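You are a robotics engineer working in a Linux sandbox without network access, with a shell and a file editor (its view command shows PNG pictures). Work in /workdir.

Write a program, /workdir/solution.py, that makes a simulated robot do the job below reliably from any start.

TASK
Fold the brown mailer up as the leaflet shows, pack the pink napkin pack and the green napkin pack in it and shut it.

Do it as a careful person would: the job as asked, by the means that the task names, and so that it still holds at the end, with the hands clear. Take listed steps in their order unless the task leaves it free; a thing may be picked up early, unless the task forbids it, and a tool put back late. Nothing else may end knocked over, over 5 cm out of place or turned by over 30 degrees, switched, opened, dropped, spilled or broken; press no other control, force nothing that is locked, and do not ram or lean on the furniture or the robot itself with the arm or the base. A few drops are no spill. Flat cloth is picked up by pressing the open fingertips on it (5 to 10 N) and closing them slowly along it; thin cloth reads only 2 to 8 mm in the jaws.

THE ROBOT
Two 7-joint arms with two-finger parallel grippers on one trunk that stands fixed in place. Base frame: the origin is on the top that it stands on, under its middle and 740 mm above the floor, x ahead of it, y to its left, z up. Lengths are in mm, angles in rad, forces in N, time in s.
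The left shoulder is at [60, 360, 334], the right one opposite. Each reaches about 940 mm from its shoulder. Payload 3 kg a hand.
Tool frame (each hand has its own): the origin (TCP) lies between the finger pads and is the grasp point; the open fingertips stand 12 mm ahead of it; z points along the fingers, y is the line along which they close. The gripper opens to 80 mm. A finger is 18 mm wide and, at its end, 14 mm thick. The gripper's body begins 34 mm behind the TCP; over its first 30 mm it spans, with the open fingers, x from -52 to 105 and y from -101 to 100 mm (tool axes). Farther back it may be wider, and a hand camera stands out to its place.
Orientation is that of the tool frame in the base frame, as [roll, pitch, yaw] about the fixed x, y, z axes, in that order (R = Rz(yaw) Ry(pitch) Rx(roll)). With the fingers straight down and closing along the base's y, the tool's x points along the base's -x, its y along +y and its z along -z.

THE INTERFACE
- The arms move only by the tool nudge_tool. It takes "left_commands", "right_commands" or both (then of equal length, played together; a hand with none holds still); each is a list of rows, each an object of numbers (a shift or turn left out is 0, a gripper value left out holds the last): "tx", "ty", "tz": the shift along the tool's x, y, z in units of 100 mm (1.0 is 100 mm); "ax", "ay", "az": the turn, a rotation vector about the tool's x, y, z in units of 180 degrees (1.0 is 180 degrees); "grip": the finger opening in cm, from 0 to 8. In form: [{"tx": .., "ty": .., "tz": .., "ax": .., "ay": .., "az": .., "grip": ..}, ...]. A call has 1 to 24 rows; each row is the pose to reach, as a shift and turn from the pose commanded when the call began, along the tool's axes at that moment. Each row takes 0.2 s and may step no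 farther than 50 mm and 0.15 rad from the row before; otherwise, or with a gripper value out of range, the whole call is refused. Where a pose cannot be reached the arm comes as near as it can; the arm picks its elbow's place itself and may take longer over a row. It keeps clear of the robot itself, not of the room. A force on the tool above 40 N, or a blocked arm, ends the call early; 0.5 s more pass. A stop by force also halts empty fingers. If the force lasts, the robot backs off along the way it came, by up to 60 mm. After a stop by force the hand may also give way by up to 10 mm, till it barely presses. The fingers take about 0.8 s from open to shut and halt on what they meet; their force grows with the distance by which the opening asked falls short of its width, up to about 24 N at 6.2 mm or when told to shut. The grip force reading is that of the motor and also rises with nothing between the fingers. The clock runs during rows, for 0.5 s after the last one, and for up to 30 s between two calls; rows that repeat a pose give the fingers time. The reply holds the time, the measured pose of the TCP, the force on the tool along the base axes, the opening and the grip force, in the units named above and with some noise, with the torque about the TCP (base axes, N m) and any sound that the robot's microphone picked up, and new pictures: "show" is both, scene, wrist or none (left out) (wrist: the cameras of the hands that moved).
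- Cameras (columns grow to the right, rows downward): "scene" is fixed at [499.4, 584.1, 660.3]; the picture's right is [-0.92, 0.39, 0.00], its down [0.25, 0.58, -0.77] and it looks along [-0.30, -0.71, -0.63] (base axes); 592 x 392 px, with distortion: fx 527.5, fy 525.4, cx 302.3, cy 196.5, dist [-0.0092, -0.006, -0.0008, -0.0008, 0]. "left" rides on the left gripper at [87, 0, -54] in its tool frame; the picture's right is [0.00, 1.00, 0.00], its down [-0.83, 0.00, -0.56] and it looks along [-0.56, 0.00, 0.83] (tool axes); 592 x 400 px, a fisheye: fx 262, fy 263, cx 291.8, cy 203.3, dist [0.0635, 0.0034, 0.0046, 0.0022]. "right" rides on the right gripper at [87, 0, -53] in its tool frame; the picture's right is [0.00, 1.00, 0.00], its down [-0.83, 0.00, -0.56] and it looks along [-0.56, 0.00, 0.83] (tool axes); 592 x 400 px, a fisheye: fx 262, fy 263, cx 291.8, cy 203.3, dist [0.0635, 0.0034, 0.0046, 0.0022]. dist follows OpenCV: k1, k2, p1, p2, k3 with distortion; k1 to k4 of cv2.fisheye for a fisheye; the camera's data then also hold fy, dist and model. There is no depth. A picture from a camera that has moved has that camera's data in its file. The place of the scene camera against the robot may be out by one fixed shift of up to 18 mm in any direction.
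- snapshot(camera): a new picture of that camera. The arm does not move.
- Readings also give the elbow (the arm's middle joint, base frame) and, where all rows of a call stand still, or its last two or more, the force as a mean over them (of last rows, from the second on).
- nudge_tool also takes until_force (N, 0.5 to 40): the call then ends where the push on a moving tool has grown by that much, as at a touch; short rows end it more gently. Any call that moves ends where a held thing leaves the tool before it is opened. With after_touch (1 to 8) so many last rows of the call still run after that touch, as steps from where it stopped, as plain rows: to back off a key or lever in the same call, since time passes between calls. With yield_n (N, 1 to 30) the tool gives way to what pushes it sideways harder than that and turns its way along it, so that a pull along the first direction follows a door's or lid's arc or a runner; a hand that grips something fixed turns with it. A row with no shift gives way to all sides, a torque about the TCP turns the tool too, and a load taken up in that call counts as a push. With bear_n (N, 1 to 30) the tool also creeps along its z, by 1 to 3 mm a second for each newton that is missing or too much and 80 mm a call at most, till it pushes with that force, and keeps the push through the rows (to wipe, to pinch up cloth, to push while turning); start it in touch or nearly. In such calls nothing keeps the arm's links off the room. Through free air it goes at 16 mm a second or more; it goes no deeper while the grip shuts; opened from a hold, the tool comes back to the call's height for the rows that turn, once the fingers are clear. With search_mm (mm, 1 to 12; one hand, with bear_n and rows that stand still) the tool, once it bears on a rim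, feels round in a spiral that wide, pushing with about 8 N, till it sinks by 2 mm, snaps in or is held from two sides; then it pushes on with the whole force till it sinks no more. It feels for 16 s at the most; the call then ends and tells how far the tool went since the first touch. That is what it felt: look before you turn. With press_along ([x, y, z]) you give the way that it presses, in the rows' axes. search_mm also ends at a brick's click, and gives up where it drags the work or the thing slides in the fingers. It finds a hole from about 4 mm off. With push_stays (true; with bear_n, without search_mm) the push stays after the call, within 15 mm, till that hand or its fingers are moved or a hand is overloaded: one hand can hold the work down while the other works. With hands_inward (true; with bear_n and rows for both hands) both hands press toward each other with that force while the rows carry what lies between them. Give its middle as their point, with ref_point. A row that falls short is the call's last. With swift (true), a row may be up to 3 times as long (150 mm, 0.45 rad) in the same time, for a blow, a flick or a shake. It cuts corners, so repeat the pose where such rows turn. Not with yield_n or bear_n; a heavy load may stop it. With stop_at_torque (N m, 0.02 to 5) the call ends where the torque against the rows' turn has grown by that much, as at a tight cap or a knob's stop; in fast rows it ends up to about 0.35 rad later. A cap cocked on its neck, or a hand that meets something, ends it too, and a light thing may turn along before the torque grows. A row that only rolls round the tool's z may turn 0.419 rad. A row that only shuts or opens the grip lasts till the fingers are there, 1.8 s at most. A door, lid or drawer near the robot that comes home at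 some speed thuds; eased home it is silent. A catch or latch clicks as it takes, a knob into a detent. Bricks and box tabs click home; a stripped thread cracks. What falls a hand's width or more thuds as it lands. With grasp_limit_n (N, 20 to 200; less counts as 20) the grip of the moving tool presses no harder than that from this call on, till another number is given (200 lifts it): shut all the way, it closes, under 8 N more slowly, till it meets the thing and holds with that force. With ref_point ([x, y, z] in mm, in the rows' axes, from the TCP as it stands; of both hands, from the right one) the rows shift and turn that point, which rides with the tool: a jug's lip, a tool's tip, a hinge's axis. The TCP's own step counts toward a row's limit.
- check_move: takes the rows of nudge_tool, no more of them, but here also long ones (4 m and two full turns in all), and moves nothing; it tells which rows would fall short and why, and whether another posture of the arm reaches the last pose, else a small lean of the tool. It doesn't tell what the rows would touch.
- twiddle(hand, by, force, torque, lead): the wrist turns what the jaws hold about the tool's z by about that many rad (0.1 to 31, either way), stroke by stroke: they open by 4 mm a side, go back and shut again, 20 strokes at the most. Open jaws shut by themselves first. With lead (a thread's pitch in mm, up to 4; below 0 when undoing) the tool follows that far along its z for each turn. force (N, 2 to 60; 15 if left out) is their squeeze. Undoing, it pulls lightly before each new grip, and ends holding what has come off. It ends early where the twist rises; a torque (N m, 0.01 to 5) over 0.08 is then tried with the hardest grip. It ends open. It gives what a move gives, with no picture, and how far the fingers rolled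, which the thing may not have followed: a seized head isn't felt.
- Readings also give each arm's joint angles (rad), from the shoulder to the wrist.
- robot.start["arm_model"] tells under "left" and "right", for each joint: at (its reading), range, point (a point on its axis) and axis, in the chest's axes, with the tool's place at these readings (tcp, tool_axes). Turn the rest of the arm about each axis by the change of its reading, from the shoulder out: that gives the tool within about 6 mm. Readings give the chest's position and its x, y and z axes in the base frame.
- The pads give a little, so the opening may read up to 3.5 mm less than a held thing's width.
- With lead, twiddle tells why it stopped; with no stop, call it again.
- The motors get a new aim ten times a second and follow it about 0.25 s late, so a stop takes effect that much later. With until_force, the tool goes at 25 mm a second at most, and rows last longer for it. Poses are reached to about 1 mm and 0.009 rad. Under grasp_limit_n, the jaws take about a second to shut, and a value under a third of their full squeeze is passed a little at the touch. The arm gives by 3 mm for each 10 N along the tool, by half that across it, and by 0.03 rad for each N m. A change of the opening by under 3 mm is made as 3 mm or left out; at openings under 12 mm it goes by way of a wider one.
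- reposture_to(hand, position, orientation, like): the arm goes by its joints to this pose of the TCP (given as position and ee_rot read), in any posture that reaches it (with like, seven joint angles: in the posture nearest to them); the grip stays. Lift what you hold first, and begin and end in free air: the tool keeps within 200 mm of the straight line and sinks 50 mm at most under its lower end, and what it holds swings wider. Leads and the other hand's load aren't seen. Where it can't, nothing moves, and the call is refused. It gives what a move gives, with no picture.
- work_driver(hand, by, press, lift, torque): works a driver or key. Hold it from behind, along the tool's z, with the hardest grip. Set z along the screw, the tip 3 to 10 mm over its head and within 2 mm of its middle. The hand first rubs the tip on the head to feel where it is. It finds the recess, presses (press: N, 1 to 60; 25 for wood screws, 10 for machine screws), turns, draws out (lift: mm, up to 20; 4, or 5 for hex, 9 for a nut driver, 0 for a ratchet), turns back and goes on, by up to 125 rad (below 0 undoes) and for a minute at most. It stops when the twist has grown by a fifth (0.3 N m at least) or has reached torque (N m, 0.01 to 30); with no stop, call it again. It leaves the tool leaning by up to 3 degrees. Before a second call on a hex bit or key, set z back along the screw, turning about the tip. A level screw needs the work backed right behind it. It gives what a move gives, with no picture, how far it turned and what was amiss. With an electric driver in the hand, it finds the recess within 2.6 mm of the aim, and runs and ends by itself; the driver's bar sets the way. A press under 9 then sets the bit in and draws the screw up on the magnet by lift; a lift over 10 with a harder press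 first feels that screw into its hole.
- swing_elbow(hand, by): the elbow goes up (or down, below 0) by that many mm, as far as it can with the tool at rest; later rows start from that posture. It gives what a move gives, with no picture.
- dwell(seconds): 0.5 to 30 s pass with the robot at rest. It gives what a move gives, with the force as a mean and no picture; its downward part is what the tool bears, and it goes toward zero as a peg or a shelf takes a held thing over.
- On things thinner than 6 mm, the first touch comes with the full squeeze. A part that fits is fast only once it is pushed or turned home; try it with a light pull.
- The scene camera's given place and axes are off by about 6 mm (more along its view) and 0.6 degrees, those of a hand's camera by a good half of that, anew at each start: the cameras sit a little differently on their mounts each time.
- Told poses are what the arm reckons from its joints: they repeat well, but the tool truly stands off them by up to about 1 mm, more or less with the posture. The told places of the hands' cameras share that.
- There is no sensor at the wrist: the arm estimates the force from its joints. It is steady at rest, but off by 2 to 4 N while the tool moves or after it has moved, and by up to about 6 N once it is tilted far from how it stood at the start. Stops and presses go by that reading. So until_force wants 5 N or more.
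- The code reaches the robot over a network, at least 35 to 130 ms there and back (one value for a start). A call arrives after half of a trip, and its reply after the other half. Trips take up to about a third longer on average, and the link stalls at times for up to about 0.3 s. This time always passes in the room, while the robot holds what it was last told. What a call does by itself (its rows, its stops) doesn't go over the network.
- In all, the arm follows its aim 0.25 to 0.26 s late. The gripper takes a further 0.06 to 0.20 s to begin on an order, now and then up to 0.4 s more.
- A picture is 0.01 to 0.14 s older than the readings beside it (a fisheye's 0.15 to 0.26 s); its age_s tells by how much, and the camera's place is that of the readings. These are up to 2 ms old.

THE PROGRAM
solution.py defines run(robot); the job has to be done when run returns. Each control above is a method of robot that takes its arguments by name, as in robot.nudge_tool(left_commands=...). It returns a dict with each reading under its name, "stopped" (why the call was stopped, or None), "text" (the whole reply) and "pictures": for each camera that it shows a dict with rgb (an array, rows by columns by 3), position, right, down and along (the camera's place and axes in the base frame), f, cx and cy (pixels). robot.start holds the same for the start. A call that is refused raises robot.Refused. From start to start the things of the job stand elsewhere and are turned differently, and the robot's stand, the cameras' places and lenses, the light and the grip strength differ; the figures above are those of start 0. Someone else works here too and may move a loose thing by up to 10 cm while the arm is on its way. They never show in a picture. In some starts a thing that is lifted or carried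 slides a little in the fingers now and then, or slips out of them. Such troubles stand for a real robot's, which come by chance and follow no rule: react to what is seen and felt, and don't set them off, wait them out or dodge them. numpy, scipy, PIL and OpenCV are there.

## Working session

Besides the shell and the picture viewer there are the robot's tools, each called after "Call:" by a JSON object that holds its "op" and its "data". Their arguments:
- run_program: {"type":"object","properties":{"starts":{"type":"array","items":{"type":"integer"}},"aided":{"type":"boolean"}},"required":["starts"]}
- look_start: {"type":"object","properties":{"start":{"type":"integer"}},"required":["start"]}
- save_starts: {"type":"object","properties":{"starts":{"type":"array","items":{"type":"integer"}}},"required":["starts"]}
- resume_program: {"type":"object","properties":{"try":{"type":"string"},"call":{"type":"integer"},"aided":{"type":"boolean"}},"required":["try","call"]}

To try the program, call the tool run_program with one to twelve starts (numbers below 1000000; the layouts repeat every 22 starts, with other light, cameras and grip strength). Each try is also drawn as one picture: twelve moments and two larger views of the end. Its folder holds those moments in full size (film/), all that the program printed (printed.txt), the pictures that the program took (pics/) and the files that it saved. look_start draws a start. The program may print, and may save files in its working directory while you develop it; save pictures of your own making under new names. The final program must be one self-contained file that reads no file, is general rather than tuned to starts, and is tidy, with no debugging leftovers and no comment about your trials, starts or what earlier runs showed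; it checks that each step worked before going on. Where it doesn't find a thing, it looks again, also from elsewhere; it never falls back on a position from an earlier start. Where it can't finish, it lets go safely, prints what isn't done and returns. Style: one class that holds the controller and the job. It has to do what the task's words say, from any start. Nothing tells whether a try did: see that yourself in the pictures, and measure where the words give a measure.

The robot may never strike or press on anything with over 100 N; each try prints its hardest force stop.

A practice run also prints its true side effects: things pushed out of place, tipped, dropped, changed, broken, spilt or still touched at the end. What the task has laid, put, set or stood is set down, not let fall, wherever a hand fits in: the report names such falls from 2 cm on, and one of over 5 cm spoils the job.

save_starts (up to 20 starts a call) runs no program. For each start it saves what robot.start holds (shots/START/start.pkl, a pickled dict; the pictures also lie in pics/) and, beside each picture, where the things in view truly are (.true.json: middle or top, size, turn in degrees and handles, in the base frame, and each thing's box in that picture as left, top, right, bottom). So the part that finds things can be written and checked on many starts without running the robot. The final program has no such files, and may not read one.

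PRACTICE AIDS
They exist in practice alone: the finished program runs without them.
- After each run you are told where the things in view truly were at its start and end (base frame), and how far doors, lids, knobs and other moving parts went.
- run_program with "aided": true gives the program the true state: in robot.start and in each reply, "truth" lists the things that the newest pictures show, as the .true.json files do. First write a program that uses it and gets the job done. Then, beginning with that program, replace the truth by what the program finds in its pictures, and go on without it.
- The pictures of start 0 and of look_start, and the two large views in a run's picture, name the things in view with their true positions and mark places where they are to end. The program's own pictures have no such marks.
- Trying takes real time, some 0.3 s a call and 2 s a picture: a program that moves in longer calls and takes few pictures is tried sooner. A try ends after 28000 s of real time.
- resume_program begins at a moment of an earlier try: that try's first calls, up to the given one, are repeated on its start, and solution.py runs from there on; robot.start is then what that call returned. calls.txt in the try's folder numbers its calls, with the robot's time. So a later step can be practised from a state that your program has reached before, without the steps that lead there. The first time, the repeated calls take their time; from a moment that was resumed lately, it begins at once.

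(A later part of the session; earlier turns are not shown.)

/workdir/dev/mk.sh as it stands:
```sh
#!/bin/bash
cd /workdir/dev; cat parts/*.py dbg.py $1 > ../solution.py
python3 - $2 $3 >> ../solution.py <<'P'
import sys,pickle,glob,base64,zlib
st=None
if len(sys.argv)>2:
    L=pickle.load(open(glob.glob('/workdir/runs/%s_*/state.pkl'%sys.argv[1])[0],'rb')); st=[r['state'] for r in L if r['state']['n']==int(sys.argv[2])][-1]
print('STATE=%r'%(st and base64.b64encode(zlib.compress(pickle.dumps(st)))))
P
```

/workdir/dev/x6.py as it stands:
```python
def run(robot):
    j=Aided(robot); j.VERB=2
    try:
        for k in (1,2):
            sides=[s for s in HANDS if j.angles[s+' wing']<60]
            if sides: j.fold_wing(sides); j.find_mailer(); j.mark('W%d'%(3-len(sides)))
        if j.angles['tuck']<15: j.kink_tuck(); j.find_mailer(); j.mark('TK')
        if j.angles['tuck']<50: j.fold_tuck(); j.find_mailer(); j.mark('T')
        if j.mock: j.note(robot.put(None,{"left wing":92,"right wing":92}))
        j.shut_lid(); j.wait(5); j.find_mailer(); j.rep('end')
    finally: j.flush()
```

```bash
cd /workdir/dev; cat parts/1_head.py parts/2_arm.py
```

```text
"""Fold a roll-end mailer, pack two napkin packs in it and shut it, with two arms.

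Lengths are in mm, joint angles in rad and all other angles in degrees. Poses are 4 x 4
matrices. The mailer's frame lies under the middle of its base, y towards the lid, z up.
A stroke is a list of legs, and a leg is a list of (tool pose, finger opening).
"""
import itertools

import cv2
import numpy as np
from scipy.optimize import least_squares
from scipy.sparse.csgraph import dijkstra
from scipy.spatial.transform import Rotation

HANDS = ("left", "right")
OTHER = {"left": "right", "right": "left"}
SIDES = {"left": -1, "right": 1}
UP = np.array([0.0, 0.0, 1.0])
EYE = np.eye(4)
FLIP_X = np.diag([-1.0, 1, 1, 1])
FLIP_Y = np.diag([1.0, -1, 1, 1])


def unit(vector):
    vector = np.asarray(vector, float)
    return vector / np.linalg.norm(vector, axis=-1, keepdims=True)


def cos_sin(angle):
    return np.cos(np.radians(angle)), np.sin(np.radians(angle))


def pose(point=(0, 0, 0), turn=(0, 0, 0)):
    """The pose with this origin and rotation vector."""
    result = np.eye(4)
    result[:3, :3] = cv2.Rodrigues(np.radians(np.array(turn, float)))[0]
    result[:3, 3] = point
    return result


def about(point, turn):
    """A turn about an axis through a point."""
    return pose(point, turn) @ pose(np.negative(point))


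def lying(place):
    """Poses on the table for places (..., 3) given as x, y and yaw."""
    place = np.asarray(place, float)
    cos, sin = cos_sin(place[..., 2])
    result = np.tile(EYE, place.shape[:-1] + (1, 1))
    result[..., 0, 0] = result[..., 1, 1] = cos
    result[..., 1, 0], result[..., 0, 1] = sin, -sin
    result[..., :2, 3] = place[..., :2]
    return result


def carry(frame, points):
    """Points (n, 3) of one or more frames, in the frames' parent."""
    return points @ frame[..., :3, :3].swapaxes(-1, -2) + frame[..., None, :3, 3]


def grid(*axes):
    return np.array(list(itertools.product(*axes)), float)


def wrap(angle):
    return (angle + 180) % 360 - 180


def tool(tip, along, camera):
    """The tool pose with the middle of the fingertips at tip."""
    along = unit(along)
    camera = unit(camera - along * (along @ camera))
    result = np.eye(4)
    result[:3] = np.column_stack([camera, np.cross(along, camera), along, tip - 12 * along])
    return result


def jaws(point, lean, toward, camera, across=0):
    """A hand that closes along toward and leans that way; point lies across from its tips' middle."""
    toward = np.array([*toward, 0.0])
    cos, sin = cos_sin(lean)
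    tip = np.asarray(point) - across * (cos * toward - sin * UP)
    return tool(tip, -sin * toward - cos * UP, camera * np.cross(toward, UP))


def tipped(point, lean, toward):
    """A hand that has its camera on the side toward and leans that way."""
    toward = np.array([*toward, 0.0])
    cos, sin = cos_sin(lean)
    return tool(np.asarray(point, float), -sin * toward - cos * UP, toward)


def shifted(leg, x=0, y=0, z=0, gap=None):
    """A leg of one pose: the last pose of leg, shifted."""
    return [(pose((x, y, z)) @ leg[-1][0], leg[-1][1] if gap is None else gap)]


def mirrored(stroke, side):
    """A stroke written for the mailer's right side, on the given side."""
    return [[(FLIP_X @ aim @ FLIP_Y if side < 0 else aim, gap) for aim, gap in leg] for leg in stroke]


def distance(first, second):
    """The shift and the turn between two poses."""
    cos = (np.trace(first[:3, :3].T @ second[:3, :3]) - 1) / 2
    return np.linalg.norm(second[:3, 3] - first[:3, 3]), np.degrees(np.arccos(np.clip(cos, -1, 1)))


def between(first, second, step, turn):
    """Evenly spaced poses after first, up to second."""
    count = int(max(1, np.ceil(np.max(np.divide(distance(first, second), (step, turn))))))
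    swing = Rotation.from_matrix(first[:3, :3].T @ second[:3, :3]).as_rotvec(degrees=True)
    shift = second[:3, 3] - first[:3, 3]
    return [pose(shift * share) @ first @ pose(turn=swing * share)
            for share in np.arange(1, count + 1) / count]


# The right arm (the left one is its mirror image): joints, and balls that stand for its links.
SHOULDER = np.array([60.0, -360.0, 0.0])
LOWEST = np.array([-2.862, -1.728, -2.862, 0.105, -2.862, -0.576, -3.648])
HIGHEST = np.array([2.862, 1.728, 2.862, 3.037, 2.862, 3.124, 2.077])
JOINT_SIGN = np.array([1.0, 1, 1, -1, 1, -1, 1])
JOINT_ZERO = np.array([0, 0, 0, 0, 0, np.pi, np.pi / 4])
LINKS = [pose(turn=(twist, 0, 0)) @ pose((length, 0, offset)) for length, twist, offset in (
    (0, 0, 334), (0, -90, 0), (0, 90, 316), (82.5, 90, 0), (-82.5, -90, 384), (0, 90, 0), (88, 90, 0))]
FLANGE = pose((0, 0, 207.2), (0, 0, 135))
BALLS = np.array([  # link, x, y, z, radius
    (0, 0, 0, 30, 80), (0, 0, 0, 110, 62), (0, -90, 0, 20, 85),
    (1, 0, 0, -150, 57), (1, 0, -40, -75, 62), (1, 0, -75, 0, 66),
    (2, 0, 0, 0, 60), (2, 0, 0, 75, 66), (2, 0, -75, 40, 62), (2, 0, -170, 0, 57),
    (3, 0, 0, -90, 57), (3, 41, 30, -45, 62), (3, 82, 60, 0, 64),
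    (4, 0, 0, 60, 64), (4, -41, 55, 30, 62), (4, -82, 115, 0, 57),
    (5, 0, 10, -215, 57), (5, 0, 45, -165, 44), (5, 0, 76, -120, 35), (5, 0, 95, -70, 38),
    (5, 0, 70, 0, 54), (5, 0, 97, -5, 50),
    (6, 0, 0, 5, 57), (6, 44, 15, 0, 54), (6, 88, -15, 0, 50), (6, 88, 45, 0, 51),
    (7, 0, 0, 78, 49), (7, 55, 55, 84, 24),
    (8, 0, 0, -70, 38), (8, 0, 36, -70, 38), (8, 0, -36, -70, 38), (8, 0, 70, -58, 34),
    (8, 0, -70, -58, 34), (8, 0, 72, -80, 34), (8, 0, -72, -80, 34), (8, -40, 0, -70, 26),
    (8, 94, 0, -70, 21), (8, 62, 0, -84, 15), (8, 0, 0, -10, 24),
    (8, 0, 45, -8, 22), (8, 0, -45, -8, 22)], float)
BALL_LINK, BALL_RADIUS = BALLS[:, 0].astype(int), BALLS[:, 4]
BALL_CENTRE = np.column_stack([BALLS[:, 1:4], np.ones(len(BALLS))])
ROOT, OUTER, WRIST, HAND = BALL_LINK <= 2, BALL_LINK >= 3, BALL_LINK >= 5, BALL_LINK == 8
SWIVELS = (0, -0.35, 0.35, -0.7, 0.7, -1.1, 1.1)
HOME = tipped((170, -750, 320), 0, (-1, 0))
AMPLE = 22  # a clearance that needs no bettering
JUT = 20  # a fingertip gets under card that juts this far over the table's edge

# Obstacles are boxes: frame, lowest corner, highest corner.
POST = [(EYE, (-44, -44, 0), (44, 44, 80)), (EYE, (-100, -32, 75), (55, 32, 110)),
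        (EYE, (-20, -20, 0), (20, 20, 1000))]
ARM_FEET = [(EYE, (-95, y - 90, 0), (135, y + 90, 300)) for y in (-360, 360)]

# The mailer's blank: for each panel its parent, a point and the axis of its crease, and its outline.
CARD = 3.0
PANELS = {
    "base": (None, None, None, [(-98.2, -59), (98.2, -59), (98.2, 59), (-98.2, 59)]),
    "front wall": ("base", (0, -59), (-1, 0), [(-94.8, -117.5), (94.8, -117.5), (94.8, -59), (-94.8, -59)]),
    "back wall": ("base", (0, 59), (1, 0), [(-94.8, 59), (94.8, 59), (94.8, 117.7), (-94.8, 117.7)]),
    "lid": ("back wall", (0, 117.7), (1, 0), [(-86, 117.7), (86, 117.7), (86, 232.3), (-86, 232.3)]),
    "tuck": ("lid", (0, 232.3), (1, 0), [(80.5, 232.3), (80.5, 264), (75, 278), (61, 284),
                                         (-61, 284), (-75, 278), (-80.5, 264), (-80.5, 232.3)])}
EAR = [(94.8, 61.5), (145, 61.5), (148, 64.5), (148, 98), (124, 112), (94.8, 114)]
SIDE_PANELS = {
    "front ear": ("front wall", [(x, -y) for x, y in EAR]),
    "back ear": ("back wall", EAR),
    "outer wall": ("base", [(98.2, -59.3), (157.3, -59.3), (157.3, 59.3), (98.2, 59.3)]),
    "wall top": ("{} outer wall", [(157.3, -55), (164.2, -55), (164.2, 55), (157.3, 55)]),
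    "inner wall": ("{} wall top", [(164.2, -55), (219.5, -52.5), (219.5, 52.5), (164.2, 55)]),
    "wing": ("lid", [(86, 121), (98, 125), (113, 136), (126, 152), (134.5, 168), (134.5, 206), (86, 224)])}
PANELS.update({
    f"{side} {name}": (parent.format(side), (sign * outline[0][0], 0), (0, -sign),
                       [(sign * x, y) for x, y in outline])
    for side, sign in SIDES.items() for name, (parent, outline) in SIDE_PANELS.items()})
LID, TUCK = 114.6, 51.7  # their lengths
SET = 0.595  # the share of its widest fold that a crease keeps
PACK = np.array([105.0, 52.0, 16.0])
COLOURS = ("pink", "green")


class Setback(Exception):
    """A step did not go as it should."""


class MailerJob:
    """The controller and the job."""

    def __init__(self, robot):
        self.robot = robot
        self.reading = dict(robot.start)
        self.aim = {hand: self.measured(hand) for hand in HANDS}
        self.place = None
        self.angles = dict.fromkeys(PANELS, 0.0)
        self.packs = {}
        self.carried = None
        self.table = None
        self.furniture = []

    # ---------------------------------------------------------------- the arms' model

    @staticmethod
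    def link_frames(joints):
        """The frames of the right arm's links and tool for postures (..., 7)."""
        angle = joints * JOINT_SIGN + JOINT_ZERO
        frames = np.empty(joints.shape[:-1] + (9, 4, 4))
        frames[..., 0, :, :] = pose(SHOULDER)
        for index, link in enumerate(LINKS):
            parent = frames[..., index, :, :]
            frame = (parent.reshape(-1, 4) @ link).reshape(parent.shape)
            cos, sin = np.cos(angle[..., index, None]), np.sin(angle[..., index, None])
            frames[..., index + 1, :, 0] = frame[..., 0] * cos + frame[..., 1] * sin
            frames[..., index + 1, :, 1] = frame[..., 1] * cos - frame[..., 0] * sin
            frames[..., index + 1, :, 2:] = frame[..., 2:]
        frames[..., 8, :, :] = frames[..., 7, :, :] @ FLANGE
        return frames

    @staticmethod
    def as_right(hand, frame):
        return FLIP_Y @ frame @ FLIP_Y if hand == "left" else frame

    def follow(self, hand, joints, goal, rounds=3, free=np.ones(7)):
        """The postures that the arm takes on its way to goal, and by how much they miss it."""
        goal = self.as_right(hand, goal)
        for done in range(rounds + 1):
            frames = self.link_frames(joints)
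            tcp = frames[..., 8, :, :]
            shift = goal[..., :3, 3] - tcp[..., :3, 3]
            if done == rounds:
                askew = np.abs(tcp[..., :3, :3] - goal[..., :3, :3]).max((-1, -2))
                return joints, np.linalg.norm(shift, axis=-1) + 100 * askew
            turn = np.cross(tcp[..., :3, :3], goal[..., :3, :3], axis=-2).sum(-1) / 2
            axes = frames[..., 1:8, :3, 2] * (JOINT_SIGN * free)[:, None]
            arms = tcp[..., None, :3, 3] - frames[..., 1:8, :3, 3]
            effect = np.concatenate([np.cross(axes, arms) / 1000, axes], -1)
            wanted = np.concatenate([shift / 1000, turn], -1)[..., None]
            step = (effect @ np.linalg.solve(effect.swapaxes(-1, -2) @ effect + 3e-5 * np.eye(6), wanted))[..., 0]
            joints = joints + step / np.maximum(1, 2 * np.abs(step).max(-1, keepdims=True))

    def posture(self, hand, goal, swivel):
        """Elbow-up postures for goal, with the upper arm rolled by swivel."""
        own = self.as_right(hand, goal)
        wrist = own[..., :3, 3] - 207 * own[..., :3, 2] - SHOULDER
        reach = np.hypot(wrist[..., 0], wrist[..., 1])
        joints = np.zeros(np.broadcast(reach, swivel).shape + (7,))
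        joints[..., 1] = np.clip((reach - 480) / 350, -0.7, 1.2)
        joints[..., 0] = np.arctan2(wrist[..., 1], wrist[..., 0]) - 0.9 * np.asarray(swivel)
        joints[..., 2] = swivel
        joints[..., 3] = np.clip(3.7 - reach / 340, 0.8, 2.8)
        joints[..., 5] = np.pi - joints[..., 1] - joints[..., 3]
        axes = self.link_frames(joints)[..., 8, :3, :3].swapaxes(-1, -2) @ own[..., :3, :3]
        joints[..., 6] = np.arctan2(axes[..., 1, 0] - axes[..., 0, 1], axes[..., 0, 0] + axes[..., 1, 1])
        joints, _ = self.follow(hand, joints, goal, 9, np.arange(7) != 2)
        middle = (LOWEST[6] + HIGHEST[6]) / 2
        joints[..., 6] = middle + np.radians(wrap(np.degrees(joints[..., 6] - middle)))
        return joints

    def joints(self, hand):
        return np.array(self.reading[f"{hand}_joint angles"], float)

    def balls(self, hand, joints):
        frames = self.link_frames(joints)[..., BALL_LINK, :3, :]
        return np.einsum("...kij,kj->...ki", frames, BALL_CENTRE) * (1, SIDES[hand], 1)

    @staticmethod
    def ball_gaps(first, second, first_radius=BALL_RADIUS, second_radius=BALL_RADIUS):
        squares = ((first ** 2).sum(-1)[..., None] + (second ** 2).sum(-1)[..., None, :]
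                   - 2 * first @ second.swapaxes(-1, -2))
        return np.sqrt(np.maximum(squares, 0)) - first_radius[:, None] - second_radius

    @staticmethod
    def box_gap(points, radius, boxes):
        """The least distance of balls (..., n, 3) from the boxes; below 0 inside."""
        least = np.full(points.shape[:-2], 999.0)
        for frame, low, high in boxes:
            local = (points - frame[..., None, :3, 3]) @ frame[..., :3, :3]
            out = np.maximum(np.subtract(low, local), local - high)
            gap = np.linalg.norm(np.maximum(out, 0), axis=-1) + np.minimum(out.max(-1), 0) - radius
            least = np.minimum(least, gap.min(-1, initial=999))
        return least

    def table_gap(self, balls, which):
        balls = balls[..., which, :]
        return (np.hypot(np.minimum(self.on_table(balls), 0), np.maximum(balls[..., 2], 0)) - BALL_RADIUS[which]).min(-1)

    def clearance(self, joints, balls):
        """How far postures keep from their joints' ends, themselves, the table and the furniture."""
        arm = OUTER & ~HAND
        own = self.ball_gaps(balls[..., WRIST, :], balls[..., ROOT, :], BALL_RADIUS[WRIST], BALL_RADIUS[ROOT])
        return np.min([400 * np.minimum(joints - LOWEST, HIGHEST - joints).min(-1), own.min((-1, -2)),
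                       self.table_gap(balls, arm),
                       self.box_gap(balls[..., OUTER, :], BALL_RADIUS[OUTER], POST + self.furniture)], 0)

    def apart(self, first, second):
        """The distance between the arms; a stroke itself keeps the two hands apart."""
        return (self.ball_gaps(first, second) + 60 * np.outer(HAND, HAND)).min((-1, -2))

    # ---------------------------------------------------------------- the mailer's model

    @staticmethod
    def panel_frames(angles):
        """For each panel, what takes it from the flat blank to its place in the mailer's frame."""
        frames = {None: EYE}
        for name, (parent, point, axis, _) in PANELS.items():
            fold = about((*point, CARD / 2), np.array([*axis, 0]) * angles[name]) if parent else EYE
            frames[name] = frames[parent] @ fold
        return frames

    def outlines(self, angles, step=30):
        """Points round each panel, in the mailer's frame."""
        frames, points = self.panel_frames(angles), {}
        for name, (*_, outline) in PANELS.items():
            corners = np.array([(x, y, CARD / 2) for x, y in outline])
            points[name] = carry(frames[name], np.vstack([
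                np.linspace(start, end, int(np.linalg.norm(end - start) / step) + 1, endpoint=False)
                for start, end in zip(corners, np.roll(corners, -1, 0))]))
        return points

    def card_boxes(self, frame, shrink=0):
        """Boxes round the panels that stand up."""
        return [(frame, points.min(0) + shrink, points.max(0) - shrink)
                for points in self.outlines(self.angles).values() if points[:, 2].max() > 20]

    def pack_boxes(self, but=None):
        return [(lying(place), PACK * (-0.5, -0.5, 0), PACK * (0.5, 0.5, 1))
                for colour, place in self.packs.items() if colour != but]

    def on_table(self, points):
        """How far points (..., 2 or 3) lie inside the table's edges."""
        return (self.table[:, 2] - points[..., :2] @ self.table[:, :2].T).min(-1)

    def room(self, places):
        """How much room the mailer has at these places, and how safely it lies on the table."""
        frames = lying(places)
        points = np.vstack(list(self.outlines(self.angles).values()))
        weight = carry(frames, points.mean(0)[None])[..., 0, :]
        standing = carry(frames, points[points[:, 2] > 8])
        return np.min([self.on_table(weight) - 10, self.on_table(frames[..., :3, 3]) - 10,
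                       self.box_gap(carry(frames, points), 0, self.furniture),
                       self.box_gap(standing, 0, POST + ARM_FEET)], 0)

    # ---------------------------------------------------------------- planning

    @staticmethod
    def landmarks(stroke):
        """Enough poses along a stroke to plan it by."""
        kept = [stroke[0][0][0]]
        for leg in stroke:
            aims = [kept[-1]] + [aim for aim, _ in leg]
            for aim in [aim for pair in zip(aims, aims[1:]) for aim in between(*pair, 25, 7)]:
                if np.max(np.divide(distance(kept[-1], aim), (45, 13))) > 1:
                    kept.append(aim)
            if np.max(np.divide(distance(kept[-1], aims[-1]), (10, 3))) > 1:
                kept.append(aims[-1])
        return np.array(kept)

    def sweep(self, hand, paths, frames, joints=None):
        """Clearance, first posture and balls for tool paths (n, k, 4, 4), for each swivel."""
        if joints is None:
            joints = self.posture(hand, paths[:, None, 0], SWIVELS)
        first, swept, least = joints, [], 999
        arm = OUTER & ~HAND
        for index in range(paths.shape[1]):
            joints, miss = self.follow(hand, joints, paths[:, None, index])
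            balls = self.balls(hand, joints)
            card = self.card_boxes_near(frames[:, None, min(index, frames.shape[1] - 1)])
            least = np.minimum(least, np.min([
                self.clearance(joints, balls), np.where(miss > 3, -miss, 999),
                self.box_gap(balls[..., arm, :], BALL_RADIUS[arm], card) + 12], 0))
            swept.append(balls)
        return least, first, np.stack(swept, 2)

    def card_boxes_near(self, frame):
        key = tuple(self.angles.values())
        if getattr(self, "boxes_for", None) != key:
            self.boxes_for, self.boxes = key, self.card_boxes(EYE)
        return [(frame, low, high) for _, low, high in self.boxes]

    def options(self, hand, frames, ways):
        """Sweeps of all ways to make a stroke, as (clearance, way, first posture, balls)."""
        found = []
        for way in ways:
            least, first, swept = self.sweep(hand, frames[:, None] @ self.landmarks(way), frames[:, None])
            least = np.minimum(least, 1.5 * AMPLE) - 2 * np.abs(SWIVELS)
            found += [(least[:, index], way, first[:, index], swept[:, index]) for index in range(len(SWIVELS))]
        return found

    def plan(self, frames, task):
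        """The clearance that a task leaves at each frame, and the best choices at the first one.

        A task is the working hand, the ways to make each of its strokes, the ways in which the
        other hand may hold the mailer meanwhile (none: it rests), and the point of the mailer
        that has to jut over the table's edge, if any.
        """
        hand, strokes, holds, _ = task
        work = [self.options(hand, frames, ways) for ways in strokes]
        resting = self.balls(OTHER[hand], self.home_posture())
        holders = self.options(OTHER[hand], frames, holds) or [
            (np.full(len(frames), 999.0), None, [None], np.tile(resting, (len(frames), 1, 1, 1)))]
        best, chosen = np.full(len(frames), -999.0), None
        for least, hold, hold_posture, hold_balls in holders:
            least, choice = np.minimum(least, self.jut(frames, task)), [(hold, hold_posture[0])]
            for options in work:
                top, pick = np.full(len(frames), -999.0), None
                for own, way, posture, balls in options:
                    value = np.minimum(own, least)
                    live = value > np.maximum(top, best)
                    if live.any():
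                        gap = self.apart(balls[live], hold_balls[live, -1:]).min(1)
                        value[live] = np.minimum(value[live], gap)
                        if live[0] and value[0] > top[0]:
                            pick = (way, posture[0])
                        top[live] = np.maximum(top[live], value[live])
                least = np.minimum(least, top)
                choice.append(pick)
            if least[0] > best[0]:
                chosen = choice
            best = np.maximum(best, least)
        return best, chosen

    def jut(self, frames, task):
        """By how much more than it must the task's point juts over the table's edge."""
        if task[3] is None:
            return np.full(len(frames), 2.0 * AMPLE)
        return np.minimum(-self.on_table(carry(frames, np.array([(*task[3], 0)])))[:, 0] - JUT, 2 * AMPLE)

    def home_posture(self):
        return self.posture("right", HOME, 0)
```

```bash
cd /workdir/dev; cat parts/3_move.py parts/5_strokes.py
```

```text
    # ---------------------------------------------------------------- moving

    def call(self, control, **arguments):
        reply = getattr(self.robot, control)(**arguments)
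        self.reading.update(reply)
        return reply

    def measured(self, hand):
        turn = Rotation.from_euler("xyz", self.reading[f"{hand}_ee_rot"]).as_rotvec(degrees=True)
        return pose(self.reading[f"{hand}_position"], turn)

    def opening(self, hand):
        return self.reading[f"{hand}_gripper_width"]

    def wait(self, seconds):
        self.call("dwell", seconds=seconds)

    def move(self, hand, leg, step=40, turn=8, frame=None, laden=False, **options):
        """Take the tool along a leg (of the mailer's frame, unless told), by such steps a row.

        Gives what was heard. Unless the hand is laden, card may come and go between its fingers.
        """
        frame = lying(self.place) if frame is None else frame
        rows = [(self.aim[hand], None)]
        for aim, gap in leg:
            rows += [(part, gap) for part in between(rows[-1][0], frame @ aim, step, turn)]
        rows, heard = rows[1:], ""
        while rows:
            batch = rows[:24]
            reply = self.call("nudge_tool", **{f"{hand}_commands": [self.row(hand, *row) for row in batch]}, **options)
            heard += str(reply.get("heard") or "")
            stop = reply["stopped"]
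            if stop:
                self.aim[hand] = self.measured(hand)
                if laden or "left the tool" not in stop:
                    raise Setback(f"the {hand} hand was {stop}")
                rows = rows[np.argmin([sum(distance(self.aim[hand], aim)) for aim, _ in batch]):]
                continue
            self.aim[hand], rows = batch[-1][0], rows[24:]
            give = 5 + 0.4 * np.linalg.norm(reply[f"{hand}_contact_force"])
            if distance(self.aim[hand], self.measured(hand))[0] > give:
                self.aim[hand] = self.measured(hand)
                raise Setback(f"the {hand} hand fell short of its aim")
        return heard

    def row(self, hand, aim, gap):
        change = np.linalg.inv(self.aim[hand]) @ aim
        turn = Rotation.from_matrix(change[:3, :3]).as_rotvec() / np.pi
        row = dict(zip(("tx", "ty", "tz", "ax", "ay", "az"), map(float, [*change[:3, 3] / 100, *turn])))
        return row if gap is None else {**row, "grip": float(gap) / 10}

    def grip(self, hand, gap, **options):
        return self.move(hand, [(self.aim[hand], gap)], frame=EYE, **options)

    def rise(self, hand, height):
        self.move(hand, shifted([(self.aim[hand], None)], z=height), step=25, frame=EYE)

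    def route(self, hand, goal):
        """Postures that lead from the present one to goal, clear of everything."""
        start = self.joints(hand)
        ends = self.as_right(hand, self.link_frames(np.array([start, goal]))[:, 8])
        lifts = np.array([pose(lift) for lift in ((0, 0, 80), (0, 0, 170), (80, 0, 170), (-60, 0, 170),
                                                  (0, 80, 170), (0, -80, 170))])
        lifted = np.vstack([self.follow(hand, np.tile(joints, (len(lifts), 1)), lifts @ end, 6)[0]
                            for joints, end in zip((start, goal), ends)])
        aloft = np.array([tipped((x, -SIDES[hand] * y, 360), 0, (-1, 0))
                          for x, y in grid((330, 480), (0, 250, 500))])
        high = np.vstack([self.posture(hand, aloft, 0), self.home_posture()])
        rolled = [np.append(joints[:6], roll) for joints in high for roll in (start[6], goal[6])]
        nodes = np.array([start, goal, *lifted, *rolled])
        boxes = self.pack_boxes(self.carried) + ([] if self.place is None else self.card_boxes(lying(self.place)))
        other = self.balls(OTHER[hand], self.joints(OTHER[hand]))

        def gaps(joints):
            balls = self.balls(hand, joints)
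            return np.stack([self.clearance(joints, balls), self.ball_gaps(balls, other).min((-1, -2)),
                             self.box_gap(balls[:, OUTER], BALL_RADIUS[OUTER], boxes),
                             self.table_gap(balls, HAND) - 10], -1), balls[:, HAND].mean(1)

        def gaps_between(first, second):
            """The gaps along a way, and the gaps to be expected so near to its tight ends."""
            found, points = gaps(np.linspace(first, second, int(np.abs(second - first).max() * 24) + 3))
            away = np.linalg.norm(points[:, None] - end_points, axis=-1)
            return found, (end_gaps + 0.12 * away[..., None]).min(1)

        end_gaps, end_points = gaps(nodes[:2])
        length = np.abs(nodes[:, None] - nodes).max(-1) + 0.8
        known = {}
        for wanted, give in ((1.5 * AMPLE, 2), (AMPLE / 1.5, 6), (5, 12)):
            barred = np.zeros(length.shape, bool)
            while True:
                total, before = dijkstra(length * ~barred, indices=0, return_predecessors=True)
                if np.isinf(total[1]):
                    break
                way = [1]
                while way[0]:
                    way.insert(0, before[way[0]])
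                for pair in zip(way, way[1:]):
                    if pair not in known:
                        known[pair] = gaps_between(*nodes[list(pair)])
                    if (known[pair][0] < np.minimum(known[pair][1] - give, wanted)).any():
                        barred[pair] = True
                        break
                else:
                    return nodes[way[1:]]
        raise Setback(f"the {hand} arm finds no free way")

    def take_posture(self, hand, joints, like=None):
        aim = self.as_right(hand, self.link_frames(joints)[8])
        reply = self.call("reposture_to", hand=hand, position=aim[:3, 3].tolist(),
                          orientation=Rotation.from_matrix(aim[:3, :3]).as_euler("xyz").tolist(),
                          like=(joints if like is None else like).tolist())
        self.aim[hand] = self.measured(hand) if reply["stopped"] else aim
        if reply["stopped"]:
            raise Setback(f"the {hand} arm was stopped: {reply['stopped']}")

    def travel(self, hand, goal):
        """Go through free air to a posture."""
        if np.abs(goal - self.joints(hand)).max() < 0.03:
            return
        for joints in self.route(hand, goal):
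            self.take_posture(hand, joints)
        error = self.joints(hand) - goal
        if np.abs(error).max() > 0.06:
            self.take_posture(hand, goal, goal - error)

    def rest(self, *hands):
        for hand in hands:
            self.travel(hand, self.home_posture())

    # ---------------------------------------------------------------- strokes

    @staticmethod
    def drag_stroke(start, way, camera):
        """Draw the flat blank along by two fingertips that lean the way they go."""
        down = [(tipped((*start, 4), 20 * camera, camera * unit(way)), 60)]
        end = shifted(down, *way)
        return [shifted(down, z=90), shifted(down, z=8), down, end, shifted(end, z=90)]

    @staticmethod
    def wall_stroke(hinge, out, length, angles, camera):
        """Get a pad under a wall where it juts over the table's edge, and push the wall up."""
        def behind(angle):
            lean = np.interp(angle, (30, 90), (45, 26))
            cos, sin = cos_sin(angle)
            down_cos, down_sin = cos_sin(max(angle, 90 - lean))
            depth = np.interp(angle, (0, 60), (14, 12 + length / 20))
            corner = hinge + np.multiply(out, length * cos - depth * down_cos + 1.5 * sin)
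            return jaws((*corner, 1.5 + length * sin - depth * down_sin - 1.5 * cos), lean, out, camera, 27), 54

        under, *push = [behind(angle) for angle in np.arange(angles[1], angles[0] - 1, -6)[::-1]]
        back = [behind(angle) for angle in np.linspace(angles[1], SET * angles[1] - 8, 6)[1:]]
        aside = np.multiply(out, 40)
        return [shifted([under], *aside, 90), shifted([under], *aside) + [under], push, back + shifted(back, *aside, 55)]

    @staticmethod
    def press_stroke(x, y, camera):
        """Press the blank on the table with the open fingertips."""
        down = [(tipped((x, y, -4), 0, camera), 80)]
        return [shifted(down, z=100), shifted(down, z=15), down]

    @staticmethod
    def wall_hold(x, lean, camera=-1):
        """Take the front wall from above."""
        hold = [(tipped((x, -59, 27 + lean / 3), -camera * lean, (camera, 0)), 0)]
        down = shifted(hold, y=-21, z=42, gap=72) + shifted(hold, y=-21, gap=72)
        return [shifted(hold, y=-40, z=75, gap=72), down, shifted(hold, y=-8, gap=34) + shifted(hold, gap=18) + hold, shifted(hold, z=-4)]

    @staticmethod
    def front_ear_stroke():
        def behind(angle):
            cos, sin = cos_sin(angle)
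            off = 1.5 + 14 * abs(sin) + 8.75 * abs(cos)
            return tipped((94.8 + 36 * cos + off * sin, -59 + 36 * sin - off * cos, 32), 0, (0, -1)), 0

        start, back = [behind(-22)], [behind(angle) for angle in (130, 110, 90, 62)]
        return [shifted(start, z=55), start, [behind(angle) for angle in range(0, 151, 15)], back + shifted(back, z=55)]

    @staticmethod
    def swing_stroke(hinge, height, widest, lean, gap):
        """Fold a flap at the side of the lid or the back wall forward, turning the hand with it."""
        def behind(angle, radius=39):
            cos, sin = cos_sin(angle)
            turned_cos, turned_sin = cos_sin(np.clip(angle, 0, 90))
            out, back = np.array([turned_cos, -turned_sin, 0]), np.array([turned_sin, turned_cos, 0])
            touch = np.array([hinge + radius * cos + 1.5 * sin, 62 - radius * sin + 1.5 * cos, height])
            corner = 8 * np.clip((angle - 90) / 15, 0, 1)
            return tipped(touch + (14 + gap / 2) * back + corner * out, np.interp(angle, (45, 90), (27, lean)), out[:2]), gap

        start, back = [behind(-25)], [behind(angle) for angle in (125, 105, 85, 62)]
        return [shifted(start, x=25, z=45), start, [behind(angle) for angle in np.linspace(0, widest, 11)],
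                back + shifted(back, x=20, y=-20, z=50)]

    @staticmethod
    def roll_stroke(y=-8):
        """Raise the side flap, fold it over the ears and pinch its tabs into their slots."""
        def finger(x, z, lean, gap=0):
            """The outer corner of the leading finger."""
            return jaws((x, y, z), lean, (1, 0), 1, -14 - gap / 2), gap

        def flap(angle, lean):
            cos, sin = cos_sin(angle)
            radius = max(116 - angle / 5, 106)
            return finger(98.2 + radius * cos, 1.3 + radius * sin, lean)

        def over(angle, radius, lean, gap):
            cos, sin = cos_sin(angle)
            return finger(95 + radius * cos + 1.5 * sin, 63 + radius * sin - 1.5 * cos, lean, gap)

        def pinch(gap, lean, z, ask=None):
            """The outer pad lies on the outer wall; below z = 18 the palm presses on the wall top."""
            point = (99.9 + 18 * max(0, -cos_sin(lean)[1]), y, z)
            return jaws(point, lean, (1, 0), 1, gap / 2), gap if ask is None else ask

        under = [flap(22, 30)]
        lift = [flap(angle, lean) for angle, lean in ((30, 30), (40, 30), (50, 28), (60, 24), (70, 18), (80, 12), (90, 6))]
        fold = [over(*step) for step in ((105, 42, 0, 0), (120, 42, 0, 0), (135, 42, 0, 0), (150, 48, 0, 20),
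                                         (165, 48, 0, 45), (178, 48, 0, 70))]
        down = [(jaws((x, y, z), 0, (1, 0), 1), gap) for x, z, gap in ((92, 45, 70), (92, 32, 70), (94.7, 26, 50))]
        squeeze = [pinch(gap, lean, 24) for gap, lean in ((30, -8), (23, -8), (18, 0), (14, 5), (12, 8), (12, 0))]
        lock = ([pinch(12, 0, 15.5)] + [pinch(9.5, 0, 15.5, 0)] * 6 + [pinch(9.5, 0, 9, 0)] + [pinch(12, 0, 9)] * 6
                + [pinch(16, 0, 9)] * 4)
        loose = [pinch(16, 0, 22)] + shifted(squeeze, gap=44)
        return [shifted(under, x=25, z=60), shifted(under, x=25) + under, lift, fold, down, squeeze, lock, loose,
                shifted(loose, z=70)]

    @staticmethod
    def lid_point(lid, tuck=0, reach=0):
        """The middle of the card so far past the tuck's crease, as y and z."""
        (lid_cos, lid_sin), (cos, sin) = cos_sin(lid), cos_sin(lid + tuck)
        return np.array([59 - LID * lid_sin - reach * sin, 60.2 + LID * lid_cos + reach * cos])

    def kink_stroke(self, camera):
        """Take the tuck between the pads and bend it forward."""
        def held(lid, tuck, gap=0):
            return jaws((50, *self.lid_point(lid, tuck, 24)), lid + tuck, (0, -1), camera), gap

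        lid = self.angles["lid"]
        start = [held(lid, -lid, 60)]
        kink = [held(-16 * share, 48 * share) for share in (0.25, 0.5, 0.75, 1)]
        back = [held(4, 26), held(1, 27, 50)]
        return [shifted(start, z=60), start, shifted(start, gap=20) + shifted(start, gap=0), kink,
                back + shifted(back, y=-20, z=60)]

    def tuck_stroke(self, camera):
        """Fold the kinked tuck under the palm."""
        def palmed(lid, tuck, short=0):
            """The tuck's edge lies on the palm, well ahead of its middle."""
            ahead = np.interp(tuck, (30, 70), (14, 30))
            aim = jaws((0, *self.lid_point(lid, tuck, TUCK)), max(0, lid + tuck - 90), (0, -1), camera, ahead)
            return aim @ pose((0, 0, 46 - short)), 80

        lid, tuck = self.angles["lid"], self.angles["tuck"]
        start = [palmed(lid, tuck, 8)]
        fold = [palmed(np.interp(angle, (tuck, 55), (lid, 9)), angle) for angle in np.linspace(tuck, 116, 9)]
        back = [palmed(7, 88), palmed(4, 66)]
        return [shifted(start, z=60), start, fold, back + shifted(back, z=70)]

    def lid_stroke(self, camera):
        """Pinch tuck and lid together, carry them round till the tuck is in, and press the lid down."""
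        def on_tuck(lid, tuck, reach, gap, lean=0):
            touch = self.lid_point(lid, tuck, reach) + 1.5 * np.array(cos_sin(lid + tuck))
            return jaws((0, *touch), lean, (0, -1), camera, gap / 2), gap

        def on_lid(lid, back, gap, lean=0):
            touch = self.lid_point(lid) + back * np.array(cos_sin(lid - 90)) + 1.5 * np.array(cos_sin(lid))
            return jaws((0, *touch), lean, (0, -1), camera, -gap / 2), gap

        def pinched(lid, lean, tuck=128, reach=33):
            """The pose and the gap, and how far from the crease the rear fingertip lies on the lid."""
            (lid_cos, lid_sin), (cos, sin) = cos_sin(lid - lean), cos_sin(lid + tuck - lean)
            back = (-reach * cos - 1.5 * (sin - lid_sin)) / lid_cos
            aim, gap = on_lid(lid, back, reach * sin + back * lid_sin + 1.5 * (lid_cos - cos), lean)
            return (aim, gap - 2), back

        lid, tuck = self.angles["lid"], self.angles["tuck"]
        start = [on_tuck(lid, tuck, 30, 70)]
        mount = [on_tuck(2, 88, 33, 60), on_tuck(3, 105, 33, 44), on_tuck(5, 118, 33, 33), pinched(8, 0)[0]]
        ride = [pinched(lid, np.clip(lid - 30, 0, 34))[0] for lid in range(12, 73, 3)]
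        back = pinched(72, 34)[1]
        loose = [on_lid(73, back, gap, lean) for gap, lean in zip(np.linspace(ride[-1][1] + 4, 70, 12), np.linspace(31, 0, 12))]
        shut = [on_lid(lid, back, 70) for lid in range(75, 93, 2)]
        return [shifted(start, z=50), start, mount, ride, loose, shut, shifted(shut, z=80)]
```

```bash
cd /workdir/dev; cat parts/6_job.py
```

```text
    # ---------------------------------------------------------------- placing the mailer

    def stations(self, tasks):
        """Places and tasks, best first: roomy for the arms, and near to where the mailer lies."""
        places = np.vstack([self.place, grid(range(190, 640, 25), range(-400, 401, 40), range(-180, 180, 15))])
        way = np.hypot(*(places - self.place)[:, :2].T) + np.abs(wrap(places[:, 2] - self.place[2]))
        cost = way / 100 + 5 * (way > 0)
        found = []
        for task in tasks:
            bound = np.minimum(self.room(places) + 10, AMPLE)
            bound[0] = AMPLE
            bound = np.minimum(bound, self.jut(lying(places), task))
            hand, strokes, holds, _ = task
            for arm, ways in [(OTHER[hand], holds)] * bool(holds) + [(hand, ways) for ways in strokes]:
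                live = bound > 0
                ends = [[[way[index][-1] for index in (0, len(way) // 2)]] for way in ways]
                firsts = [self.sweep(arm, lying(places[live])[:, None] @ end[0][0][0], lying(places[live])[:, None])[0]
                          for end in ends]
                bound[live] = np.minimum(bound[live], np.max(firsts, (0, 2)))
            order = np.argsort(cost - bound)
            order = order[bound[order] > 0]
            for start in range(0, min(len(order), 1000), 48):
                chunk = order[start:start + 48]
                if len(found) > 2 and bound[chunk[0]] - cost[chunk[0]] < found[2][0] + 2 + start / 48:
                    break
                value = np.minimum(self.plan(lying(places[chunk]), task)[0], bound[chunk])
                found += [(gap - cost[index], places[index], task) for gap, index in zip(value, chunk) if gap > 0]
                found.sort(key=lambda entry: -entry[0])
        return [entry[1:] for entry in found]

    def haul_plan(self, goal):
        """The best way to slide the mailer to goal by its front wall."""
        share = np.linspace(0, 1, 17)[:, None]
        routes = []
        turn = wrap(goal[2] - self.place[2])
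        for swing in {turn, turn - 360 * np.sign(turn) * (abs(turn) > 110)}:
            straight = self.place + share * np.append(goal[:2] - self.place[:2], swing)
            routes += [straight + np.sin(np.pi * share) ** 0.7 * (*bow, 0)
                       for bow in grid((0, -50, 50, 110, 170), (0, -90, 90, -180, 180))]
        routes = np.array(routes)
        room = self.room(routes)
        room = (room - np.minimum(room[:, [0, -1]].min(1, keepdims=True) - 15, 0)).min(1) + 5
        length = np.linalg.norm(np.diff(routes, axis=1), axis=-1).sum(1)
        keep = np.argsort(length / 60 - np.minimum(room, AMPLE))[:16]
        frames, best = lying(routes[keep]), (-999,)
        for hand, x, camera in itertools.product(HANDS, (-42, 42), (-1, 1)):
            stroke = self.wall_hold(x, 0, camera)
            above, hold = stroke[0][0][0], stroke[-1][-1][0]
            paths = np.concatenate([frames[:, :1] @ above, frames @ hold, frames[:, -1:] @ above], 1)
            least, first, swept = self.sweep(hand, paths, frames[:, [0, *range(len(share)), -1]])
            least = np.minimum(least, self.apart(swept, self.balls(OTHER[hand], self.home_posture())).min(-1))
            gap = np.minimum(least, np.minimum(room[keep, None], AMPLE) + AMPLE / 2)
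            score = gap - length[keep, None] / 60 - np.abs(SWIVELS)
            route, swivel = np.unravel_index(score.argmax(), score.shape)
            if min(gap[route, swivel], room[keep[route]]) > 0 and score[route, swivel] > best[0]:
                best = (score[route, swivel], hand, stroke, first[route, swivel], routes[keep[route]])
        return best[1:]

    def check_wall(self, hand):
        self.grip(hand, 0)
        if not 0.6 < self.opening(hand) < 12:
            raise Setback("the card is not between the fingers")

    def take_wall(self, hand, stroke, joints):
        above, down, hold = stroke[:3]
        self.travel(hand, joints)
        self.move(hand, above + down, step=25)
        self.move(hand, hold, step=2)
        self.check_wall(hand)

    def leave_wall(self, hand, stroke):
        self.move(hand, shifted(stroke[2], z=1, gap=34) + stroke[2][:1] + stroke[1][1:], step=3)
        self.move(hand, stroke[1][:1] + stroke[0], step=20)

    def haul(self, hand, stroke, joints, route):
        self.rest(OTHER[hand])
        self.take_wall(hand, stroke, joints)
        self.move(hand, [(frame @ stroke[2][-1][0], 0) for frame in lying(route)], step=16, turn=4.5, frame=EYE)
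        self.place = route[-1]
        self.leave_wall(hand, stroke)

    def prepare(self, tasks):
        """Bring the mailer to where one of the tasks can be done; give its hand and choices."""
        for _ in range(3):
            gap, choices, task = max(((*self.plan(lying(self.place)[None], task), task) for task in tasks),
                                     key=lambda plan: plan[0][0])
            if gap[0] > AMPLE / 2:
                return task[0], choices
            for place, task in self.stations(tasks)[:8]:
                if np.array_equal(place, self.place):
                    return task[0], self.plan(lying(place)[None], task)[1]
                haul = self.haul_plan(place)
                if haul:
                    self.haul(*haul)
                    self.find_mailer()
                    gap, choices = self.plan(lying(self.place)[None], task)
                    if gap[0] > 0:
                        return task[0], choices
                    break
        raise Setback("there is no place where the arms can do the next step")

    # ---------------------------------------------------------------- folding

    def alone(self, ways, frame=None, **angles):
        """The hand, the way and the first posture that suit one hand's stroke best."""
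        frame = lying(self.place) if frame is None else frame
        now, self.angles = self.angles, {**self.angles, **angles}
        plans = [(*self.plan(frame[None], (hand, [ways], [], None)), hand) for hand in HANDS]
        self.angles = now
        gap, choices, hand = max(plans, key=lambda plan: plan[0][0])
        if gap[0] < 0:
            raise Setback("no arm reaches the place")
        self.rest(OTHER[hand])
        self.travel(hand, choices[1][1])
        return hand, choices[1][0]

    def drag(self, shift):
        """Slide the flat blank by about this shift; the fingertips slip half of their way."""
        length = np.linalg.norm(shift)
        way = lying(self.place)[:2, :2].T @ unit(shift) * min(2 * length, length + 50, 150)
        starts = [start for start in grid((0, -50, 50), (30, -20)) if np.abs(start + 0.6 * way).max() < 105]
        hand, (above, near, down, end, away) = self.alone(
            [self.drag_stroke(start, way, camera) for start in starts for camera in (-1, 1)])
        self.move(hand, above + near, step=25)
        self.move(hand, down, step=1.5)
        eased = (self.measured(hand) - self.aim[hand])[2, 3] - 1.5
        try:
            self.move(hand, shifted(down, z=eased) + shifted(end, z=eased), step=5)
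        except Setback:
            pass
        self.rise(hand, 90)

    def push_wall(self, hand, stroke, joints):
        above, under, push, away = stroke
        self.travel(hand, joints)
        self.move(hand, above + under, step=15)
        self.move(hand, push, step=10)
        self.wait(4)
        self.move(hand, away, step=20)

    def raise_wall(self, hand, choices):
        ((above, near, down), joints), work = choices
        holder = OTHER[hand]
        self.rest(hand)
        self.travel(holder, joints)
        self.move(holder, above + near, step=25)
        self.move(holder, down, step=2)
        self.push_wall(hand, *work)
        self.move(holder, above, step=20)

    def raise_front(self):
        push = self.wall_stroke((68, -59), (0, -1), 58.5, (-13, 143), -1)
        tasks = [(hand, [[mirrored(push, side)]],
                  [mirrored(self.press_stroke(-95, 20, (0, camera)), side) for camera in (1, -1)], (68 * side, -117.5))
                 for hand in HANDS for side in (-1, 1)]
        for _ in range(8):
            frames = lying(self.place)[None]
            gap, choices, task = max(((*self.plan(frames, task), task) for task in tasks), key=lambda plan: plan[0][0])
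            print('F gap', gap, self.jut(frames, task))
            if gap[0] > 3:
                return self.raise_wall(task[0], choices)
            edge = self.table[np.argmin(self.table[:, 2] - self.table[:, :2] @ self.place[:2])]
            self.drag(edge[:2] * (14 - self.jut(frames, task)[0]))
            self.find_mailer()
        raise Setback("the blank does not slide to the table's edge")

    def raise_back(self):
        pushes = [self.wall_stroke((-45, 59), (0, 1), 225, (-10, 146), camera) for camera in (1, -1)]
        self.raise_wall(*self.prepare([
            (hand, [[mirrored(push, side) for push in pushes]], [mirrored(self.press_stroke(-195, 0, (-1, 0)), side)],
             (-45 * side, 275)) for hand, side in SIDES.items()]))

    def fold_flap(self, hand, stroke, joints):
        above, start, fold, away = stroke
        self.travel(hand, joints)
        self.move(hand, above + start, step=15)
        self.move(hand, fold, step=8, turn=6)
        self.wait(4)
        self.move(hand, away, step=15)

    def side_task(self, side, strokes, point=None):
        sign = SIDES[side]
        return (side, [[mirrored(way, sign) for way in ways] for ways in strokes],
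                [mirrored(self.wall_hold(-70, lean), sign) for lean in (0, 22)], point and (sign * point[0], point[1]))

    def fold_side(self, sides):
        strokes = [[self.front_ear_stroke()], [self.swing_stroke(94.8, 28, 150, 27, gap) for gap in (80, 30)],
                   [self.wall_stroke((98.2, -8), (1, 0), 121, (-8, 70), 1)], [self.roll_stroke()]]
        hand, ((hold, hold_joints), front, back, flap, (roll, joints)) = self.prepare(
            [self.side_task(side, strokes, (210, -8)) for side in sides])
        holder = OTHER[hand]
        self.rest(hand)
        self.take_wall(holder, hold, hold_joints)
        self.move(holder, hold[3], step=2)
        self.fold_flap(hand, *front)
        self.angles[f"{hand} front ear"] = 88
        self.fold_flap(hand, *back)
        self.angles[f"{hand} back ear"] = 88
        self.push_wall(hand, *flap)
        self.angles[f"{hand} outer wall"] = 42
        above, under, lift, fold, down, squeeze, lock, loose, away = roll
        self.travel(hand, joints)
        self.move(hand, above + under, step=12)
        self.move(hand, lift, step=9)
        self.move(hand, fold, step=5)
        self.move(hand, down, step=4)
        heard = self.move(hand, squeeze, step=1.2, turn=2)
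        for _ in range(3):
            heard += self.move(hand, lock, step=1.6)
            if heard.count("click") >= 2:
                break
        self.move(hand, loose, step=5)
        self.move(hand, away, step=20)
        self.angles.update({f"{hand} {name}": 90 for name in ("outer wall", "wall top", "inner wall")})
        self.rest(hand)
        self.leave_wall(holder, hold)
        return hand


    def fold_wing(self, sides):
        swings = [self.swing_stroke(86, 112, 156, 10, gap) for gap in (80, 40)]
        hand, ((hold, hold_joints), wing) = self.prepare(
            [(side, [[mirrored(way, SIDES[side]) for way in swings]],
              [mirrored(self.wall_hold(*hold), SIDES[side]) for hold in ((-5, 22), (-45, 0, 1))], None) for side in sides])
        holder = OTHER[hand]
        self.rest(hand)
        self.take_wall(holder, hold, hold_joints)
        self.move(holder, hold[3], step=2)
        self.fold_flap(hand, *wing)
        self.angles[f"{hand} wing"] = 88
        self.rest(hand)
        self.leave_wall(holder, hold)

    def kink_tuck(self):
        ways = [self.kink_stroke(camera) for camera in (1, -1)]
        hand, ((wall, wall_joints), (stroke, joints)) = self.prepare(
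            [(side, [[mirrored(way, sign) for way in ways]],
              [mirrored(self.wall_hold(*hold), sign) for hold in ((-5, 22), (-20, 12, 1), (-5, 22, 1))], None)
             for side, sign in SIDES.items()])
        above, down, hold, kink, away = stroke
        holder = OTHER[hand]
        self.rest(hand)
        self.take_wall(holder, wall, wall_joints)
        self.move(holder, wall[3], step=2)
        self.travel(hand, joints)
        self.move(hand, above + down, step=15)
        self.move(hand, hold, step=2)
        self.check_wall(hand)
        self.move(hand, kink, step=5, turn=3)
        self.wait(4)
        self.move(hand, away, step=5, turn=4)
        self.rest(hand)
        self.leave_wall(holder, wall)

    def fold_tuck(self):
        ways = [self.tuck_stroke(camera) for camera in (1, -1)]
        hand, (above, start, fold, away) = self.alone(ways, tuck=100)
        self.move(hand, above + start, step=10)
        self.move(hand, fold[:4], step=3, turn=4)
        self.move(hand, fold[4:], step=4, turn=4)
        self.wait(4)
        self.move(hand, away, step=10, turn=6)

    def shut_lid(self):
        hand, (above, start, mount, ride, loose, shut, away) = self.alone([self.lid_stroke(camera) for camera in (1, -1)], lid=90, tuck=90)
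        self.move(hand, above + start, step=8)
        self.move(hand, mount, step=4)
        for part in (ride[:6], ride[6:11], ride[11:16], ride[16:]):
            self.move(hand, part, step=4, turn=2)
        self.move(hand, loose, step=3)
        self.move(hand, shut, step=3)
        self.wait(4)
        self.move(hand, away, step=10)
```

```bash
cd /workdir/dev; ./mk.sh x6.py 038 166; wc -l ../solution.py; python3 -c "import ast;ast.parse(open('../solution.py').read())"; cat mont.py
```

```text
1072 ../solution.py
import cv2, numpy as np, glob, sys
run=sorted(glob.glob('/workdir/runs/*'))[-1] if len(sys.argv)<2 or sys.argv[1]=='-' else glob.glob('/workdir/runs/'+sys.argv[1]+'*')[0]
pat=sys.argv[2] if len(sys.argv)>2 else '*'
fs=sorted(glob.glob(run+'/pics/*'+pat+'*.png'))
fs=[f for f in fs if '/000_' not in f]
if len(sys.argv)>3: fs=eval('fs['+sys.argv[3]+']')
ims=[]
for f in fs:
    im=cv2.resize(cv2.imread(f),(592,400)); cv2.putText(im,f.split('/')[-1][:-4],(5,20),0,.6,(0,255,255),2); ims.append(im)
n=3 if len(ims)>4 else 2
while len(ims)%n: ims.append(ims[0]*0)
cv2.imwrite('/workdir/v/a.png',np.vstack([np.hstack(ims[i:i+n]) for i in range(0,len(ims),n)])); print(run,len(fs))
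```

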